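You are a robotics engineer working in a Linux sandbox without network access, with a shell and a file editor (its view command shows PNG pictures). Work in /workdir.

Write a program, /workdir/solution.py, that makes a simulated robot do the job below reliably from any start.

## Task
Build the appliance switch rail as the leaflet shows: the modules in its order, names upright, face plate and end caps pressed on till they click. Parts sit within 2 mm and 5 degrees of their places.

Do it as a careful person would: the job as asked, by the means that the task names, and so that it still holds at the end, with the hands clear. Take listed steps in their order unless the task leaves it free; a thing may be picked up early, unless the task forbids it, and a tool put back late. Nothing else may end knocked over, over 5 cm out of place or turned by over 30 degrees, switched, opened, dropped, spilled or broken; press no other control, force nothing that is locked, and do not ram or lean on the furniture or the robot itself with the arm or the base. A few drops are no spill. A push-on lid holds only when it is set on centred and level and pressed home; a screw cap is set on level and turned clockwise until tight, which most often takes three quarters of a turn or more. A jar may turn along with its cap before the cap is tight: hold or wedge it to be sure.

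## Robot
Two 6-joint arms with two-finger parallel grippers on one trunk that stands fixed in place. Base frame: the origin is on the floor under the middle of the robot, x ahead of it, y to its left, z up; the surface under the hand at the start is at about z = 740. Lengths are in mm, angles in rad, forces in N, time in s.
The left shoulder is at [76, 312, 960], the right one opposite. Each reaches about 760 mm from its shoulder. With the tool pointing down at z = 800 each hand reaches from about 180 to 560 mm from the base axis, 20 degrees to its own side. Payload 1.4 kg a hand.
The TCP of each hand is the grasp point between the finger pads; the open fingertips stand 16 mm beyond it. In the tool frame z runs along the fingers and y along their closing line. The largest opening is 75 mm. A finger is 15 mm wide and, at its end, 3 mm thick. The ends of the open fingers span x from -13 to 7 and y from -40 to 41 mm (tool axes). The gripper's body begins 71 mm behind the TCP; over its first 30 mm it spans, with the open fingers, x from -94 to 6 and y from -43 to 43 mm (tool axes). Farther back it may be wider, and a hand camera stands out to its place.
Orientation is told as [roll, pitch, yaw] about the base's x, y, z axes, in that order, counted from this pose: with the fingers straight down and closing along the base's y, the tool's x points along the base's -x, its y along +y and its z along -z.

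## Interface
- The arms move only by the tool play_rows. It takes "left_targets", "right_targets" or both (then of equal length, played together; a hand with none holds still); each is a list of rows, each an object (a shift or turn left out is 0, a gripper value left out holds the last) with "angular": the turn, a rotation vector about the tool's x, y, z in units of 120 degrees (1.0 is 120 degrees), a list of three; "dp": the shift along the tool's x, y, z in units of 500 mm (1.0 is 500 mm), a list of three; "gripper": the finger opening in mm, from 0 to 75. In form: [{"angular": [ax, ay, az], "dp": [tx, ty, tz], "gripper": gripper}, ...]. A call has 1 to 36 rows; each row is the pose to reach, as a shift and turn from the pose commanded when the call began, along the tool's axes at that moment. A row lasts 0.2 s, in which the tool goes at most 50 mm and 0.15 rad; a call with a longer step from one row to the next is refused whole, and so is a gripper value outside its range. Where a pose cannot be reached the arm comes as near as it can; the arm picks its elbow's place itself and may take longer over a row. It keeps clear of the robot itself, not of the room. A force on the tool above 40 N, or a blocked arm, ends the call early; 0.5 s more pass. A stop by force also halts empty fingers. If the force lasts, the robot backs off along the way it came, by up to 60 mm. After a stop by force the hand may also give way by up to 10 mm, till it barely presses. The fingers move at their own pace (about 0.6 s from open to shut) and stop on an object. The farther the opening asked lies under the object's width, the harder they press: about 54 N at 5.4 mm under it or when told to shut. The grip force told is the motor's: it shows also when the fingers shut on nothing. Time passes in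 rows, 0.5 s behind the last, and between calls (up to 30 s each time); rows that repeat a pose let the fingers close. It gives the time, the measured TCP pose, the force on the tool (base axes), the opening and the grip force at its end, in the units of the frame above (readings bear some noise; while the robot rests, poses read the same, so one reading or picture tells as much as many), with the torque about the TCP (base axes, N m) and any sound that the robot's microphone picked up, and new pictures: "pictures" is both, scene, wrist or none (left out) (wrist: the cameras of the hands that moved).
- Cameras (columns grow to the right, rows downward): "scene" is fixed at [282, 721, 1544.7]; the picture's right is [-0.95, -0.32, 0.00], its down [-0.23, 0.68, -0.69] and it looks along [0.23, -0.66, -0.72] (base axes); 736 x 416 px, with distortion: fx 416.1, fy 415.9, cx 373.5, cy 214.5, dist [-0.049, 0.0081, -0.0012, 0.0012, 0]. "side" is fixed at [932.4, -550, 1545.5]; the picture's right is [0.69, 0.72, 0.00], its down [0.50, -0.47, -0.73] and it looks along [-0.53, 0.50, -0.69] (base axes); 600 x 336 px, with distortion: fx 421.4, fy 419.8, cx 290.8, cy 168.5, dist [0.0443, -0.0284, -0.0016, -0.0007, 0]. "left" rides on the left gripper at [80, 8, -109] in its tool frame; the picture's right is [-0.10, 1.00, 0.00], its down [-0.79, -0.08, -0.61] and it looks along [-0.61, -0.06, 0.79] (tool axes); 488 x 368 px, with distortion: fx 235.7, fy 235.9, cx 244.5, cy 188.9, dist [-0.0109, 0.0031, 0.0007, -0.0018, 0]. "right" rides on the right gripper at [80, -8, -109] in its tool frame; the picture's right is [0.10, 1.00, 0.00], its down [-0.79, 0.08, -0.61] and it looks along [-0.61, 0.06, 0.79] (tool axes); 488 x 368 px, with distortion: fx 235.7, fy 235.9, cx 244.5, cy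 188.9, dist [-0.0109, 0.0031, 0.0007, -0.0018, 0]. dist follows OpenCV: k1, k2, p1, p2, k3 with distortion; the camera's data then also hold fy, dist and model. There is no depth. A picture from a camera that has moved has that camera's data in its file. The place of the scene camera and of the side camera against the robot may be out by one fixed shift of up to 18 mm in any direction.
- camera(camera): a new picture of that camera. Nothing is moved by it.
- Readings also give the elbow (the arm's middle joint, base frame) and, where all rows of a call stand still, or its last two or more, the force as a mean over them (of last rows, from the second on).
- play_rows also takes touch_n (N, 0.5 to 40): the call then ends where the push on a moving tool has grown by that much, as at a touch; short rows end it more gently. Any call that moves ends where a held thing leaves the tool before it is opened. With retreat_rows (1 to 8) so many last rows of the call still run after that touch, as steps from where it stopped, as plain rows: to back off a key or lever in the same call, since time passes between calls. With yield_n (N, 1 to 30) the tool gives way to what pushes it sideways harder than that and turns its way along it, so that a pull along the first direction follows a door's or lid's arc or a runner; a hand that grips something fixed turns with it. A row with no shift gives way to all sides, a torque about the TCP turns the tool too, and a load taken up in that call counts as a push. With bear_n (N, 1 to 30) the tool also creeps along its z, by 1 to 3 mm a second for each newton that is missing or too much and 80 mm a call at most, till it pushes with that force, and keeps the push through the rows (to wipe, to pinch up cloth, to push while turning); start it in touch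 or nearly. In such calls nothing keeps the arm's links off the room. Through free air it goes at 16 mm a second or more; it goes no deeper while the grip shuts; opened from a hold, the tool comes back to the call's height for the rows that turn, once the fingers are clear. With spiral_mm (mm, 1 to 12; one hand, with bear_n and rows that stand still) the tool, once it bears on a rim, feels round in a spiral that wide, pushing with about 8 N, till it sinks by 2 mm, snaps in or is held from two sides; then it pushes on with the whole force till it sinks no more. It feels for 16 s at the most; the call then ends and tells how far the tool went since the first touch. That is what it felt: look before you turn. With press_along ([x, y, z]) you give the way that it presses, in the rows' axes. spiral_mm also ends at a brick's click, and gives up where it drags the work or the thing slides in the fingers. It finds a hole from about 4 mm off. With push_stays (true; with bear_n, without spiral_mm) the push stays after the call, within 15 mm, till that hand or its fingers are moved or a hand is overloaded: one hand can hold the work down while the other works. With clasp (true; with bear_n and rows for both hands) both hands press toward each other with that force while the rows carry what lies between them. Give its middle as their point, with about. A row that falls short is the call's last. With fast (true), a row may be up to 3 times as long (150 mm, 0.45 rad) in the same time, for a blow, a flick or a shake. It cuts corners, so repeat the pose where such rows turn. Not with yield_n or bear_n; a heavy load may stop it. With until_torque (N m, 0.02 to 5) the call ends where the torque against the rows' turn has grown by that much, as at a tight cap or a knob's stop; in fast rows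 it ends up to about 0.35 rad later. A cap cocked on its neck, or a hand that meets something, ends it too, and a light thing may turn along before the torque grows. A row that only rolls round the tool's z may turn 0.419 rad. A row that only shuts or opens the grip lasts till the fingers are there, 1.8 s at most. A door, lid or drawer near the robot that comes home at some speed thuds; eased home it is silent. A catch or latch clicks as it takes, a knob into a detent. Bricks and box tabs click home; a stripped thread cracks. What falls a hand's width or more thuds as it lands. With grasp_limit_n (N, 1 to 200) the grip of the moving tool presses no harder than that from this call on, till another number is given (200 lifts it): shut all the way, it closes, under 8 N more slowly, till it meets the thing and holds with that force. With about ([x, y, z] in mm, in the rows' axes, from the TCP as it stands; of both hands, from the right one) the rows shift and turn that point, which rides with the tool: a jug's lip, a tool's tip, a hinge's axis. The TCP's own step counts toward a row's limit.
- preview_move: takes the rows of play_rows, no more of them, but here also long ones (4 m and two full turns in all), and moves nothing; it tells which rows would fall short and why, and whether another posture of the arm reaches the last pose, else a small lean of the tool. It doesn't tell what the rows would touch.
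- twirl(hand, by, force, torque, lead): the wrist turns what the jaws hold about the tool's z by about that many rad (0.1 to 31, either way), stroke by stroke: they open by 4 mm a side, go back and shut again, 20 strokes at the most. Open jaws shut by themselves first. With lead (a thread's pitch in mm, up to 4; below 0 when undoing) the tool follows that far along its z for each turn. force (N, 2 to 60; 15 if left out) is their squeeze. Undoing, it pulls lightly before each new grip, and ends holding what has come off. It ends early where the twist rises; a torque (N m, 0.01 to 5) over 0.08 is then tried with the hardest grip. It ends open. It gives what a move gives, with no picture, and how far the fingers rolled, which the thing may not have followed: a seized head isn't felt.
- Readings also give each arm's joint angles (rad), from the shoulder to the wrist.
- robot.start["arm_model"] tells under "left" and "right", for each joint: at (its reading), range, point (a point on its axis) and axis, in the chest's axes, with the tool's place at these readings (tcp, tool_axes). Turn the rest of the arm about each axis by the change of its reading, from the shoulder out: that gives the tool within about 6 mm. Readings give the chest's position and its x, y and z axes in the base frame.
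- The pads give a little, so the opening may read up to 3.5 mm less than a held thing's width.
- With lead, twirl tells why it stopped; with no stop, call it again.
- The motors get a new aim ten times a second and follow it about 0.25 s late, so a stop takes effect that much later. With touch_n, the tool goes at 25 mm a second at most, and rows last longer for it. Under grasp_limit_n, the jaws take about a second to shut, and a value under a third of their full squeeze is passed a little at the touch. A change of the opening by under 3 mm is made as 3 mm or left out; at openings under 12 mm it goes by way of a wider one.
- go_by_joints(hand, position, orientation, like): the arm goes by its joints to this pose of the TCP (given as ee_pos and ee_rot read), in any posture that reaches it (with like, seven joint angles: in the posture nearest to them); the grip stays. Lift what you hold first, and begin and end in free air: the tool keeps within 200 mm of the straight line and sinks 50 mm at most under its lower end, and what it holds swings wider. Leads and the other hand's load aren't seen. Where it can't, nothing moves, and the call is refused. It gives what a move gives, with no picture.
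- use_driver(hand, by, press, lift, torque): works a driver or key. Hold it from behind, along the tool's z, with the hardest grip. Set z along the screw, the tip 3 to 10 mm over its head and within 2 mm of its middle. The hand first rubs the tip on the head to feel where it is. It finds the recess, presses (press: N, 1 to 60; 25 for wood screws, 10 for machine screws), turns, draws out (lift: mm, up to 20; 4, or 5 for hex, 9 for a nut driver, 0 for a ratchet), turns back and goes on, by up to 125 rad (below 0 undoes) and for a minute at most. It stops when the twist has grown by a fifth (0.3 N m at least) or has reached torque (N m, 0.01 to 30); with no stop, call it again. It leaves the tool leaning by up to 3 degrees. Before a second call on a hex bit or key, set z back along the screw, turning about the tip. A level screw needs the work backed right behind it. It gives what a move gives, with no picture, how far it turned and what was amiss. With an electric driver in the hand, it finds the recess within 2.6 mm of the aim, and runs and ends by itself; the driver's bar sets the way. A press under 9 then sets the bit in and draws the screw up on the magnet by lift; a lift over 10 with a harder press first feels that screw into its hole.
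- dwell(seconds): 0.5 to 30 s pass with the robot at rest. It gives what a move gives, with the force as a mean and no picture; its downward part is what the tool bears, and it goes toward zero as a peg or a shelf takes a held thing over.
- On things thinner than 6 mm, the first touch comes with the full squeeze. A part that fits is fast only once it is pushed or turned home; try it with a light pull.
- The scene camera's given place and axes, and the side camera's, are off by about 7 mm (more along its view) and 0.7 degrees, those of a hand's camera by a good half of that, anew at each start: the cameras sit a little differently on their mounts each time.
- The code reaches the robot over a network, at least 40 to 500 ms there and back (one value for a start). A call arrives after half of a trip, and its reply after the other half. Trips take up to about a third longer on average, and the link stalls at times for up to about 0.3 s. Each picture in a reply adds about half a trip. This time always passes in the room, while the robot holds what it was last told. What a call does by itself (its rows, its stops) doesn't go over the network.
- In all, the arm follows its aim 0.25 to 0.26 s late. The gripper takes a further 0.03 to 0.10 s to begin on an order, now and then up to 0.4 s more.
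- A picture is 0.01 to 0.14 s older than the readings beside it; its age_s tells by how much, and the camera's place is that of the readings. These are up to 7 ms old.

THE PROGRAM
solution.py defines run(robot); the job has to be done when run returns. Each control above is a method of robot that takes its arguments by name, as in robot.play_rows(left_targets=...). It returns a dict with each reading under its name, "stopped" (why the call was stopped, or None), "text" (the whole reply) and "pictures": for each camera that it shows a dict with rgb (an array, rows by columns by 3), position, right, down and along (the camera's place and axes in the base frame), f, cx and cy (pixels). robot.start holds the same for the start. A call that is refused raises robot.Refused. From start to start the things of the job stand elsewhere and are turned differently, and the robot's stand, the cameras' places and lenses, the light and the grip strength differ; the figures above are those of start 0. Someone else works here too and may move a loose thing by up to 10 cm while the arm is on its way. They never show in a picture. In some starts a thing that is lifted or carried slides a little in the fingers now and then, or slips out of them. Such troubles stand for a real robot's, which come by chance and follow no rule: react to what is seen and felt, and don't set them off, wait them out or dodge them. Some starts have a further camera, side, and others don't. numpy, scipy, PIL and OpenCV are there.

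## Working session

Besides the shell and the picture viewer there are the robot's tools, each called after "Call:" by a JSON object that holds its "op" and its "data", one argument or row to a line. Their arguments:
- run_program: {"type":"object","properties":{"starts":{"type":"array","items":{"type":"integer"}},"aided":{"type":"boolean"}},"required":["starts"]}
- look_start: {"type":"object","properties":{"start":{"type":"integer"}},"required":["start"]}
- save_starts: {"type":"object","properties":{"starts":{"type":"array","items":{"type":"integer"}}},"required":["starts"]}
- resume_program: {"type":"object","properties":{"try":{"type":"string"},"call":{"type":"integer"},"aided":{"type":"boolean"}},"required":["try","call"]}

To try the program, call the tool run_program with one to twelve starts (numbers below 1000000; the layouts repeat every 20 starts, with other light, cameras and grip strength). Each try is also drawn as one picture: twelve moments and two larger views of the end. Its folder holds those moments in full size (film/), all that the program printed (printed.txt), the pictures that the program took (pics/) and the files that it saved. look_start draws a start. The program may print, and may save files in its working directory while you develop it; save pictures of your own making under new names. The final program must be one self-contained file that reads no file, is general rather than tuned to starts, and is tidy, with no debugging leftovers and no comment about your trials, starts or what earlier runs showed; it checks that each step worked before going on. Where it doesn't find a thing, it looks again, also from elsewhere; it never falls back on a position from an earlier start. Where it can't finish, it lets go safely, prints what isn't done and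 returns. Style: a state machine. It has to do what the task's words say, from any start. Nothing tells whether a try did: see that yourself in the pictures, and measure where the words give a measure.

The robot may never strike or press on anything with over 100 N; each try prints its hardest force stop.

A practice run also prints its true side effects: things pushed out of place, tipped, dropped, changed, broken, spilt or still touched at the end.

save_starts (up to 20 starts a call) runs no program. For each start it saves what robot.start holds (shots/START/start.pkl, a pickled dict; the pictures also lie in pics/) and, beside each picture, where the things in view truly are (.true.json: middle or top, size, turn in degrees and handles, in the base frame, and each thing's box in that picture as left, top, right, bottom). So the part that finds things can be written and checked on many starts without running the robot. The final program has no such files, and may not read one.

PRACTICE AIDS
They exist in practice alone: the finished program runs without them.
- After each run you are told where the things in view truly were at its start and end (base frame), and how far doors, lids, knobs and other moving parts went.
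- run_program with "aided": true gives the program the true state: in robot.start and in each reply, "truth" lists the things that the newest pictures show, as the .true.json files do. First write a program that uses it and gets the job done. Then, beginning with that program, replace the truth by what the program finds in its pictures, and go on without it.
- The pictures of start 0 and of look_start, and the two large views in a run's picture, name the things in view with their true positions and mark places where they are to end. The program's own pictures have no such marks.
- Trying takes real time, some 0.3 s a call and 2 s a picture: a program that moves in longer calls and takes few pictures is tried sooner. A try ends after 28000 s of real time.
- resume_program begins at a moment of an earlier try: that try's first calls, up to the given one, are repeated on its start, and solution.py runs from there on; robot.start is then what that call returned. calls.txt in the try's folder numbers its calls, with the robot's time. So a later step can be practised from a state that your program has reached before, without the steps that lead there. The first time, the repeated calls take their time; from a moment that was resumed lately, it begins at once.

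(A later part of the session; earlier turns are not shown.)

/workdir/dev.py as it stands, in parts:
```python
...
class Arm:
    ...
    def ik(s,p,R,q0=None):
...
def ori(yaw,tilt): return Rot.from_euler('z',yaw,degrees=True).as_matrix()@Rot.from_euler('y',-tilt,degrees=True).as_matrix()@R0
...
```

View /workdir/v/m.jpg

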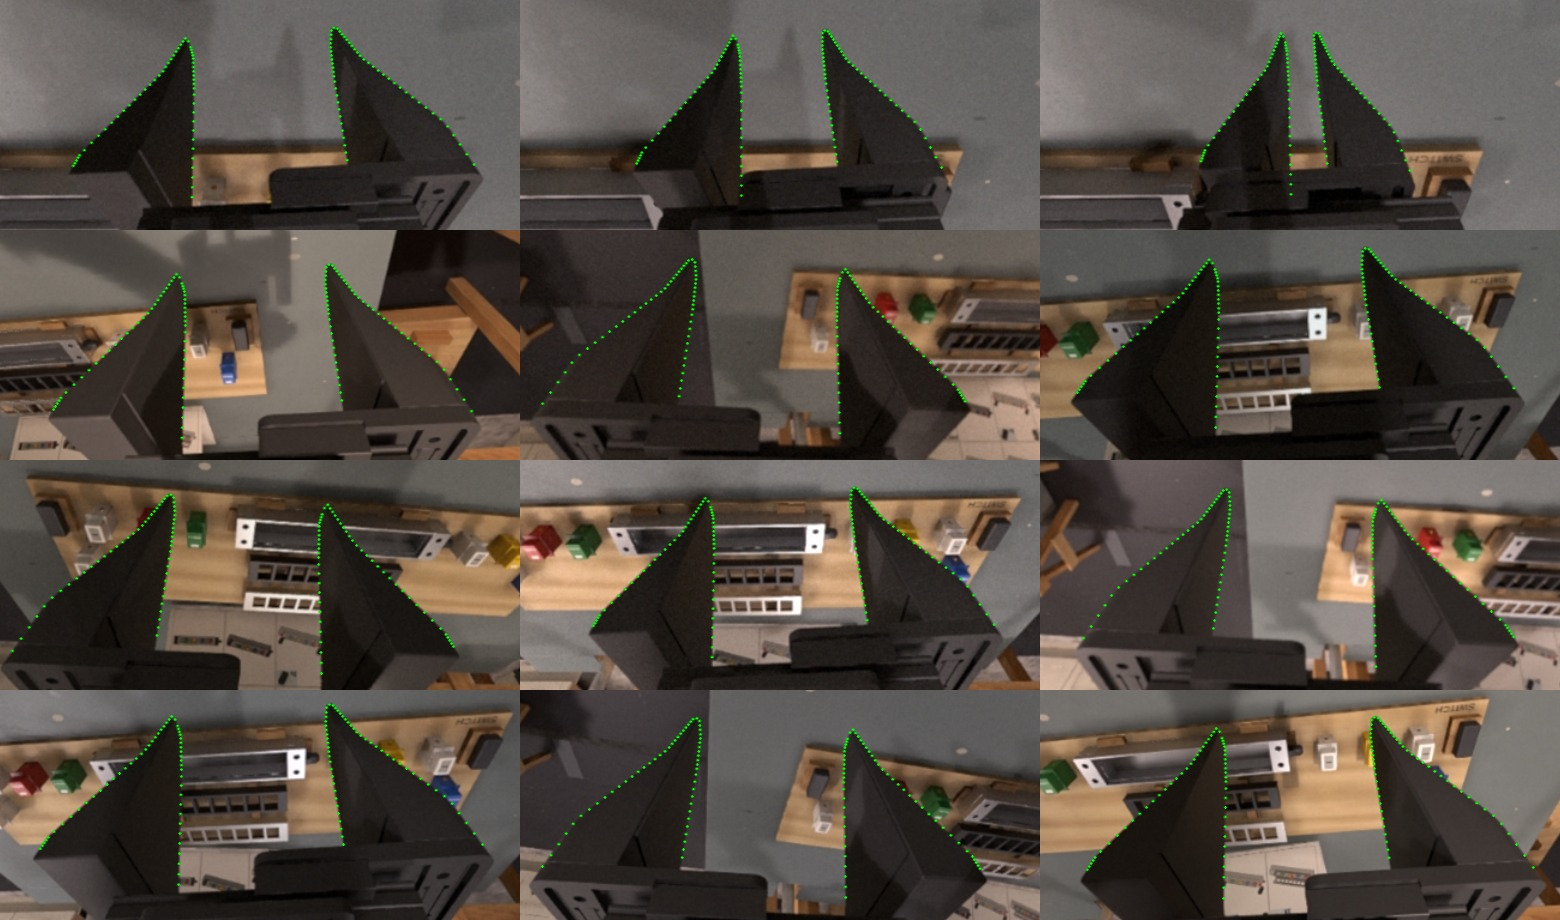

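View /workdir/v/m2.jpg

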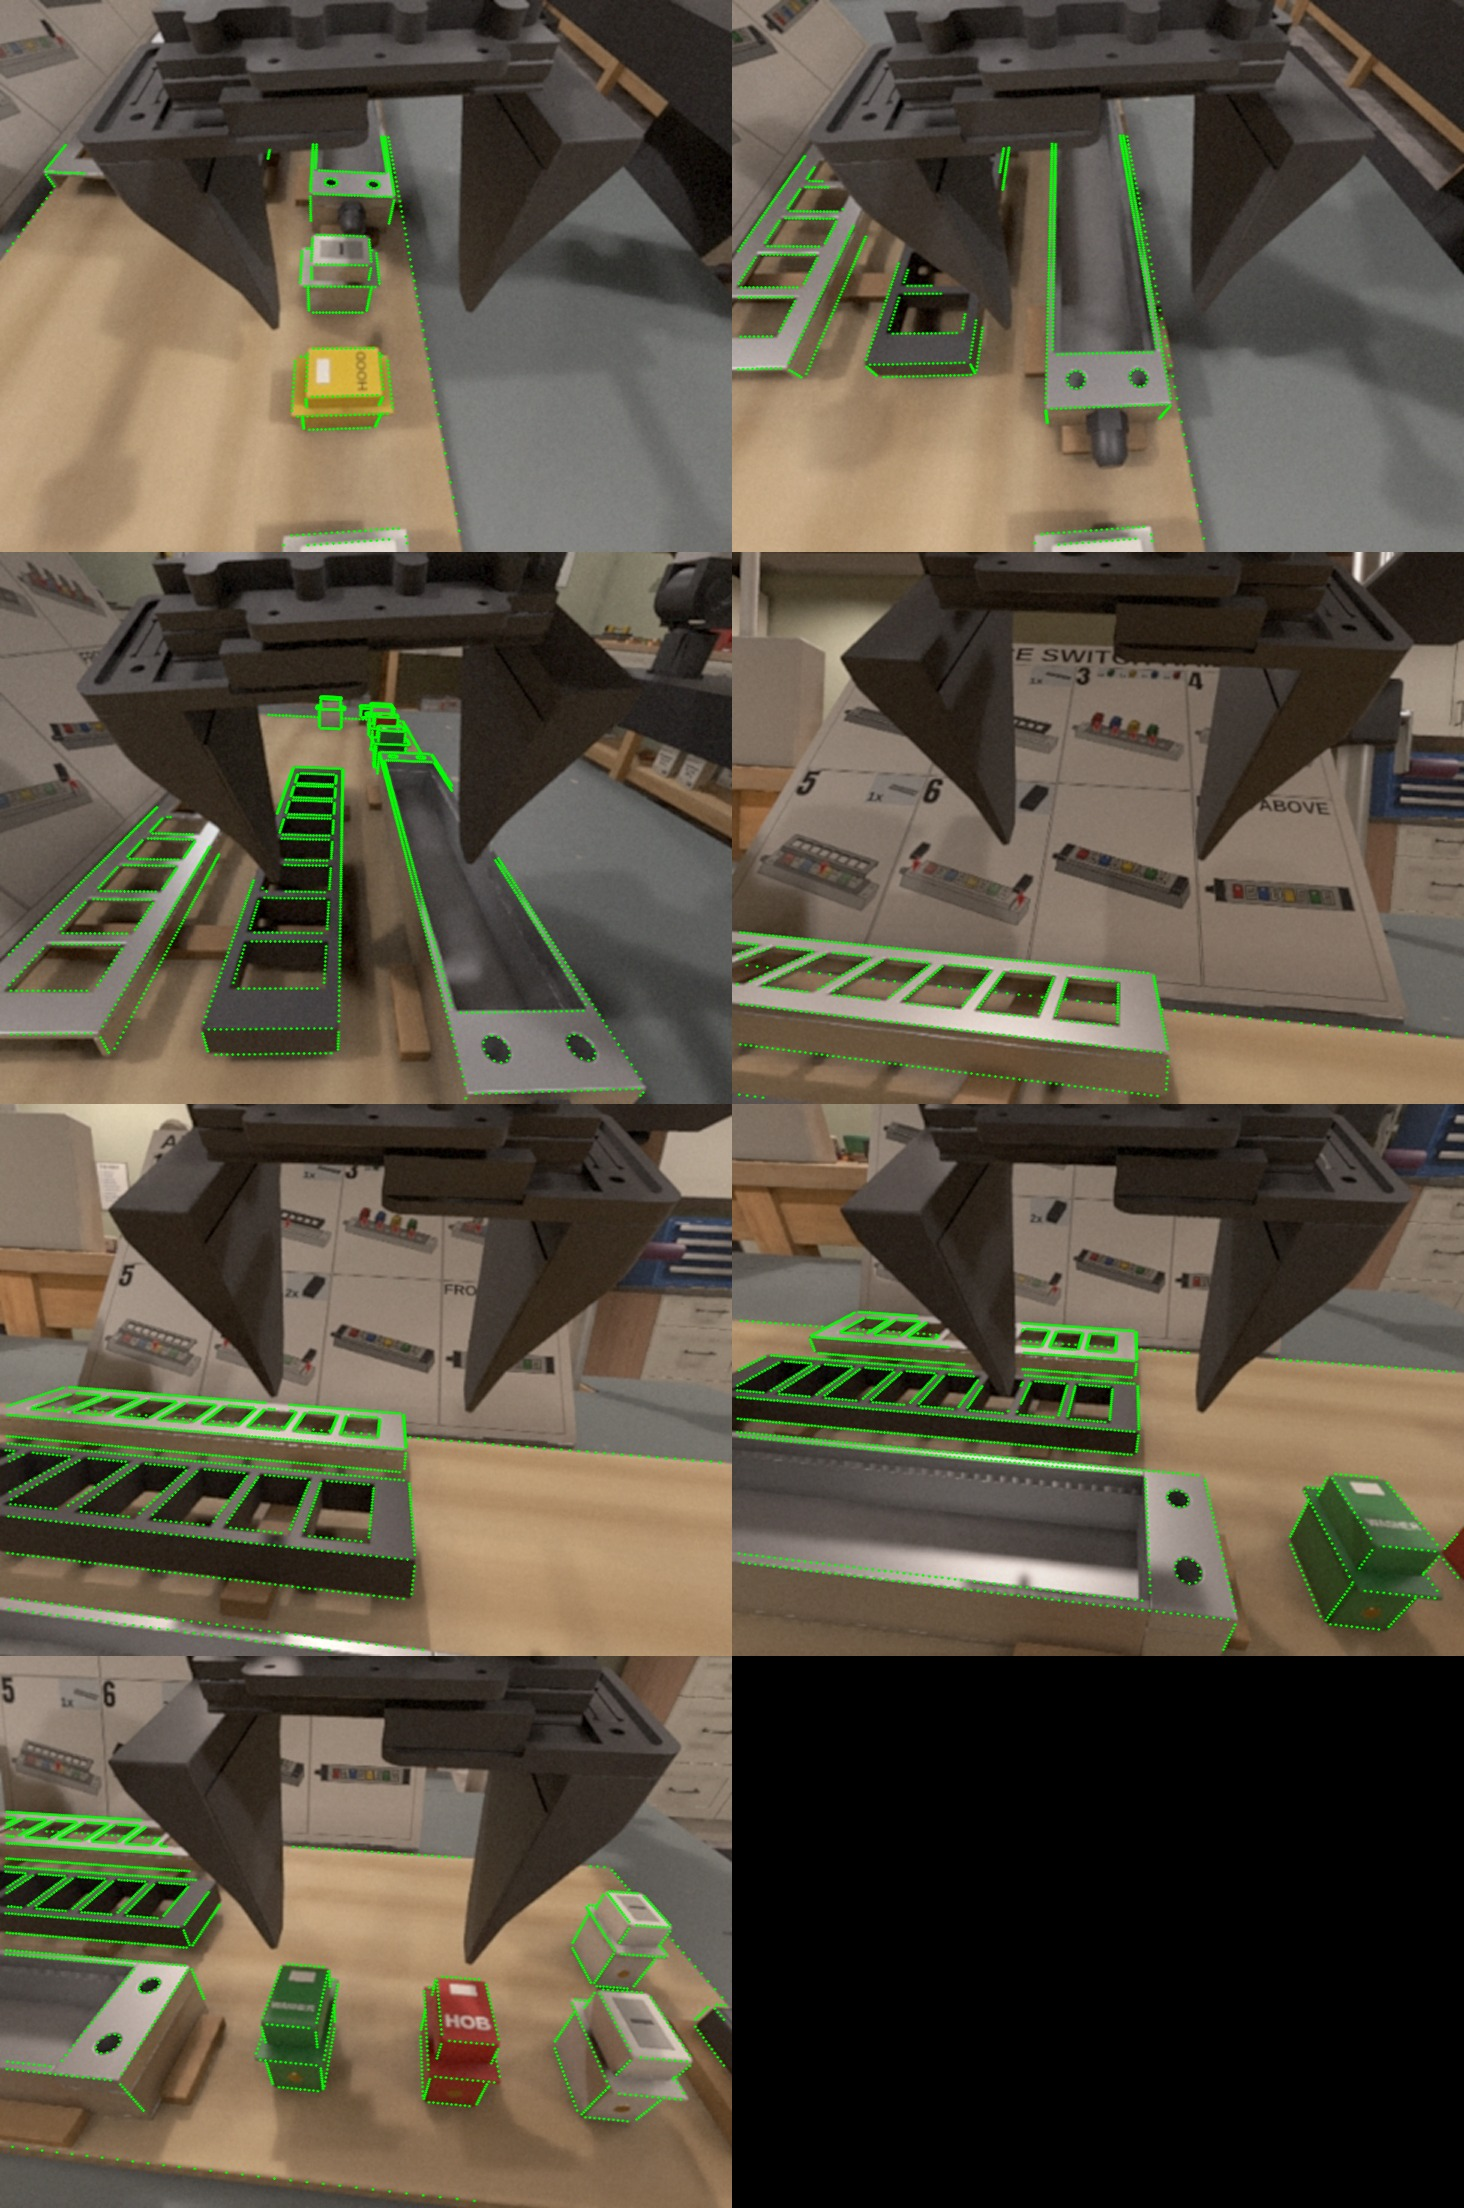

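```bash
cd /workdir; cat > r1.py <<'E'
import pickle,numpy as np
from dev import *
np.set_printoptions(precision=2,suppress=True,linewidth=200)
st=pickle.load(open('shots/1/start.pkl','rb'))
A=Arm(st,'left');print(A.rng.T);print(A.pt,A.ax,A.tcp,A.at)
for y in (148,162):
  for tilt in range(26,48,2):
    R=ori(0,tilt);tip=np.array([652,y,774-7.])   # lowest corner
    p=tip-R@np.array([6,0,16.3])+(-4,0,0)
    q,e=A.ik(p,R);cam=p+R@np.array([80,8,-109])
    print(y,tilt,p,'e %.1f'%e,q,cam)
E
python3 r1.py; for s in 0 3 7 11; do python3 -c "
import pickle;d=pickle.load(open('shots/$s/start.pkl','rb'));print(d['chest position'],d['left_ee_pos'],d['right_ee_pos'],list(d['pictures']))"; done
```

```text
[[-2.58 -1.54  0.03 -1.54  0.03 -2.06]
 [ 3.02  2.06  3.05  1.54  3.11  2.06]]
[[  60.2  300.   919.1]
 [  77.7  290.4  960. ]
 [ 124.4  264.7 1218.6]
 [ 345.5  143.3 1217.6]
 [ 380.9  123.9 1144. ]
 [ 346.4  142.4 1108.3]] [[ 0.    0.   -1.  ]
 [ 0.48  0.88  0.  ]
 [ 0.48  0.88  0.  ]
 [ 0.48  0.88  0.  ]
 [ 0.88 -0.48  0.01]
 [-0.    0.01  1.  ]] [303.1 140.7 977.1] [0.5  0.2  1.61 1.32 1.56 0.5 ]
148 26 [646.25 148.   784.28] e 7.2 [0.27 1.52 0.11 1.05 1.69 0.24] [526.56 156.   847.18]
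148 28 [645.65 148.   784.21] e 0.1 [0.27 1.46 0.24 0.97 1.7  0.24] [523.84 156.   842.89]
148 30 [645.05 148.   784.12] e 0.0 [0.27 1.29 0.6  0.75 1.71 0.24] [521.26 156.   838.51]
148 32 [644.45 148.   784.  ] e 0.0 [0.28 1.22 0.76 0.63 1.72 0.24] [518.85 156.   834.05]
148 34 [643.86 148.   783.87] e 0.0 [0.28 1.16 0.87 0.53 1.73 0.23] [516.58 156.   829.5 ]
148 36 [643.27 148.   783.71] e 0.0 [0.28 1.12 0.97 0.44 1.74 0.23] [514.48 156.   824.87]
148 38 [642.69 148.   783.54] e 0.0 [0.29 1.09 1.05 0.36 1.75 0.23] [512.54 156.   820.18]
148 40 [642.12 148.   783.34] e 0.0 [0.29 1.06 1.13 0.28 1.76 0.23] [510.77 156.   815.42]
148 42 [641.55 148.   783.13] e 0.0 [0.29 1.03 1.2  0.2  1.77 0.22] [509.17 156.   810.6 ]
148 44 [640.99 148.   782.89] e 0.0 [0.3  1.01 1.26 0.12 1.78 0.22] [507.73 156.   805.73]
148 46 [640.44 148.   782.64] e 0.0 [0.3  0.99 1.32 0.05 1.79 0.21] [506.46 156.   800.81]
162 26 [646.25 162.   784.28] e 3.3 [0.24 1.46 0.24 0.99 1.68 0.22] [526.56 170.   847.18]
162 28 [645.65 162.   784.21] e 0.0 [0.25 1.34 0.48 0.85 1.69 0.22] [523.84 170.   842.89]
162 30 [645.05 162.   784.12] e 0.0 [0.25 1.25 0.68 0.71 1.69 0.22] [521.26 170.   838.51]
162 32 [644.45 162.   784.  ] e 0.0 [0.25 1.19 0.81 0.6  1.7  0.22] [518.85 170.   834.05]
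162 34 [643.86 162.   783.87] e 0.0 [0.26 1.14 0.92 0.5  1.71 0.21] [516.58 170.   829.5 ]
162 36 [643.27 162.   783.71] e 0.0 [0.26 1.1  1.01 0.42 1.72 0.21] [514.48 170.   824.87]
162 38 [642.69 162.   783.54] e 0.0 [0.26 1.07 1.09 0.33 1.73 0.21] [512.54 170.   820.18]
162 40 [642.12 162.   783.34] e 0.0 [0.26 1.04 1.17 0.25 1.74 0.2 ] [510.77 170.   815.42]
162 42 [641.55 162.   783.13] e 0.0 [0.27 1.02 1.23 0.18 1.75 0.2 ] [509.17 170.   810.6 ]
162 44 [640.99 162.   782.89] e 0.0 [0.27 1.   1.3  0.1  1.76 0.2 ] [507.73 170.   805.73]
162 46 [640.44 162.   782.64] e 0.0 [0.27 0.98 1.35 0.03 1.77 0.19] [506.46 170.   800.81]
[-0.1, 0.0, 959.9] [250.6, 483.2, 976.0] [273.9, -445.2, 1014.5] ['scene', 'right', 'left', 'side']
[0.1, -0.1, 959.9] [300.0, 143.8, 977.5] [274.4, -445.0, 974.4] ['scene', 'right', 'left', 'side']
[-0.1, 0.1, 960.1] [299.9, 145.4, 977.8] [309.0, -122.7, 977.3] ['scene', 'right', 'left', 'side']
[-0.0, 0.0, 959.9] [308.3, 130.4, 977.3] [310.6, -124.7, 977.6] ['scene', 'right', 'left', 'side']
```

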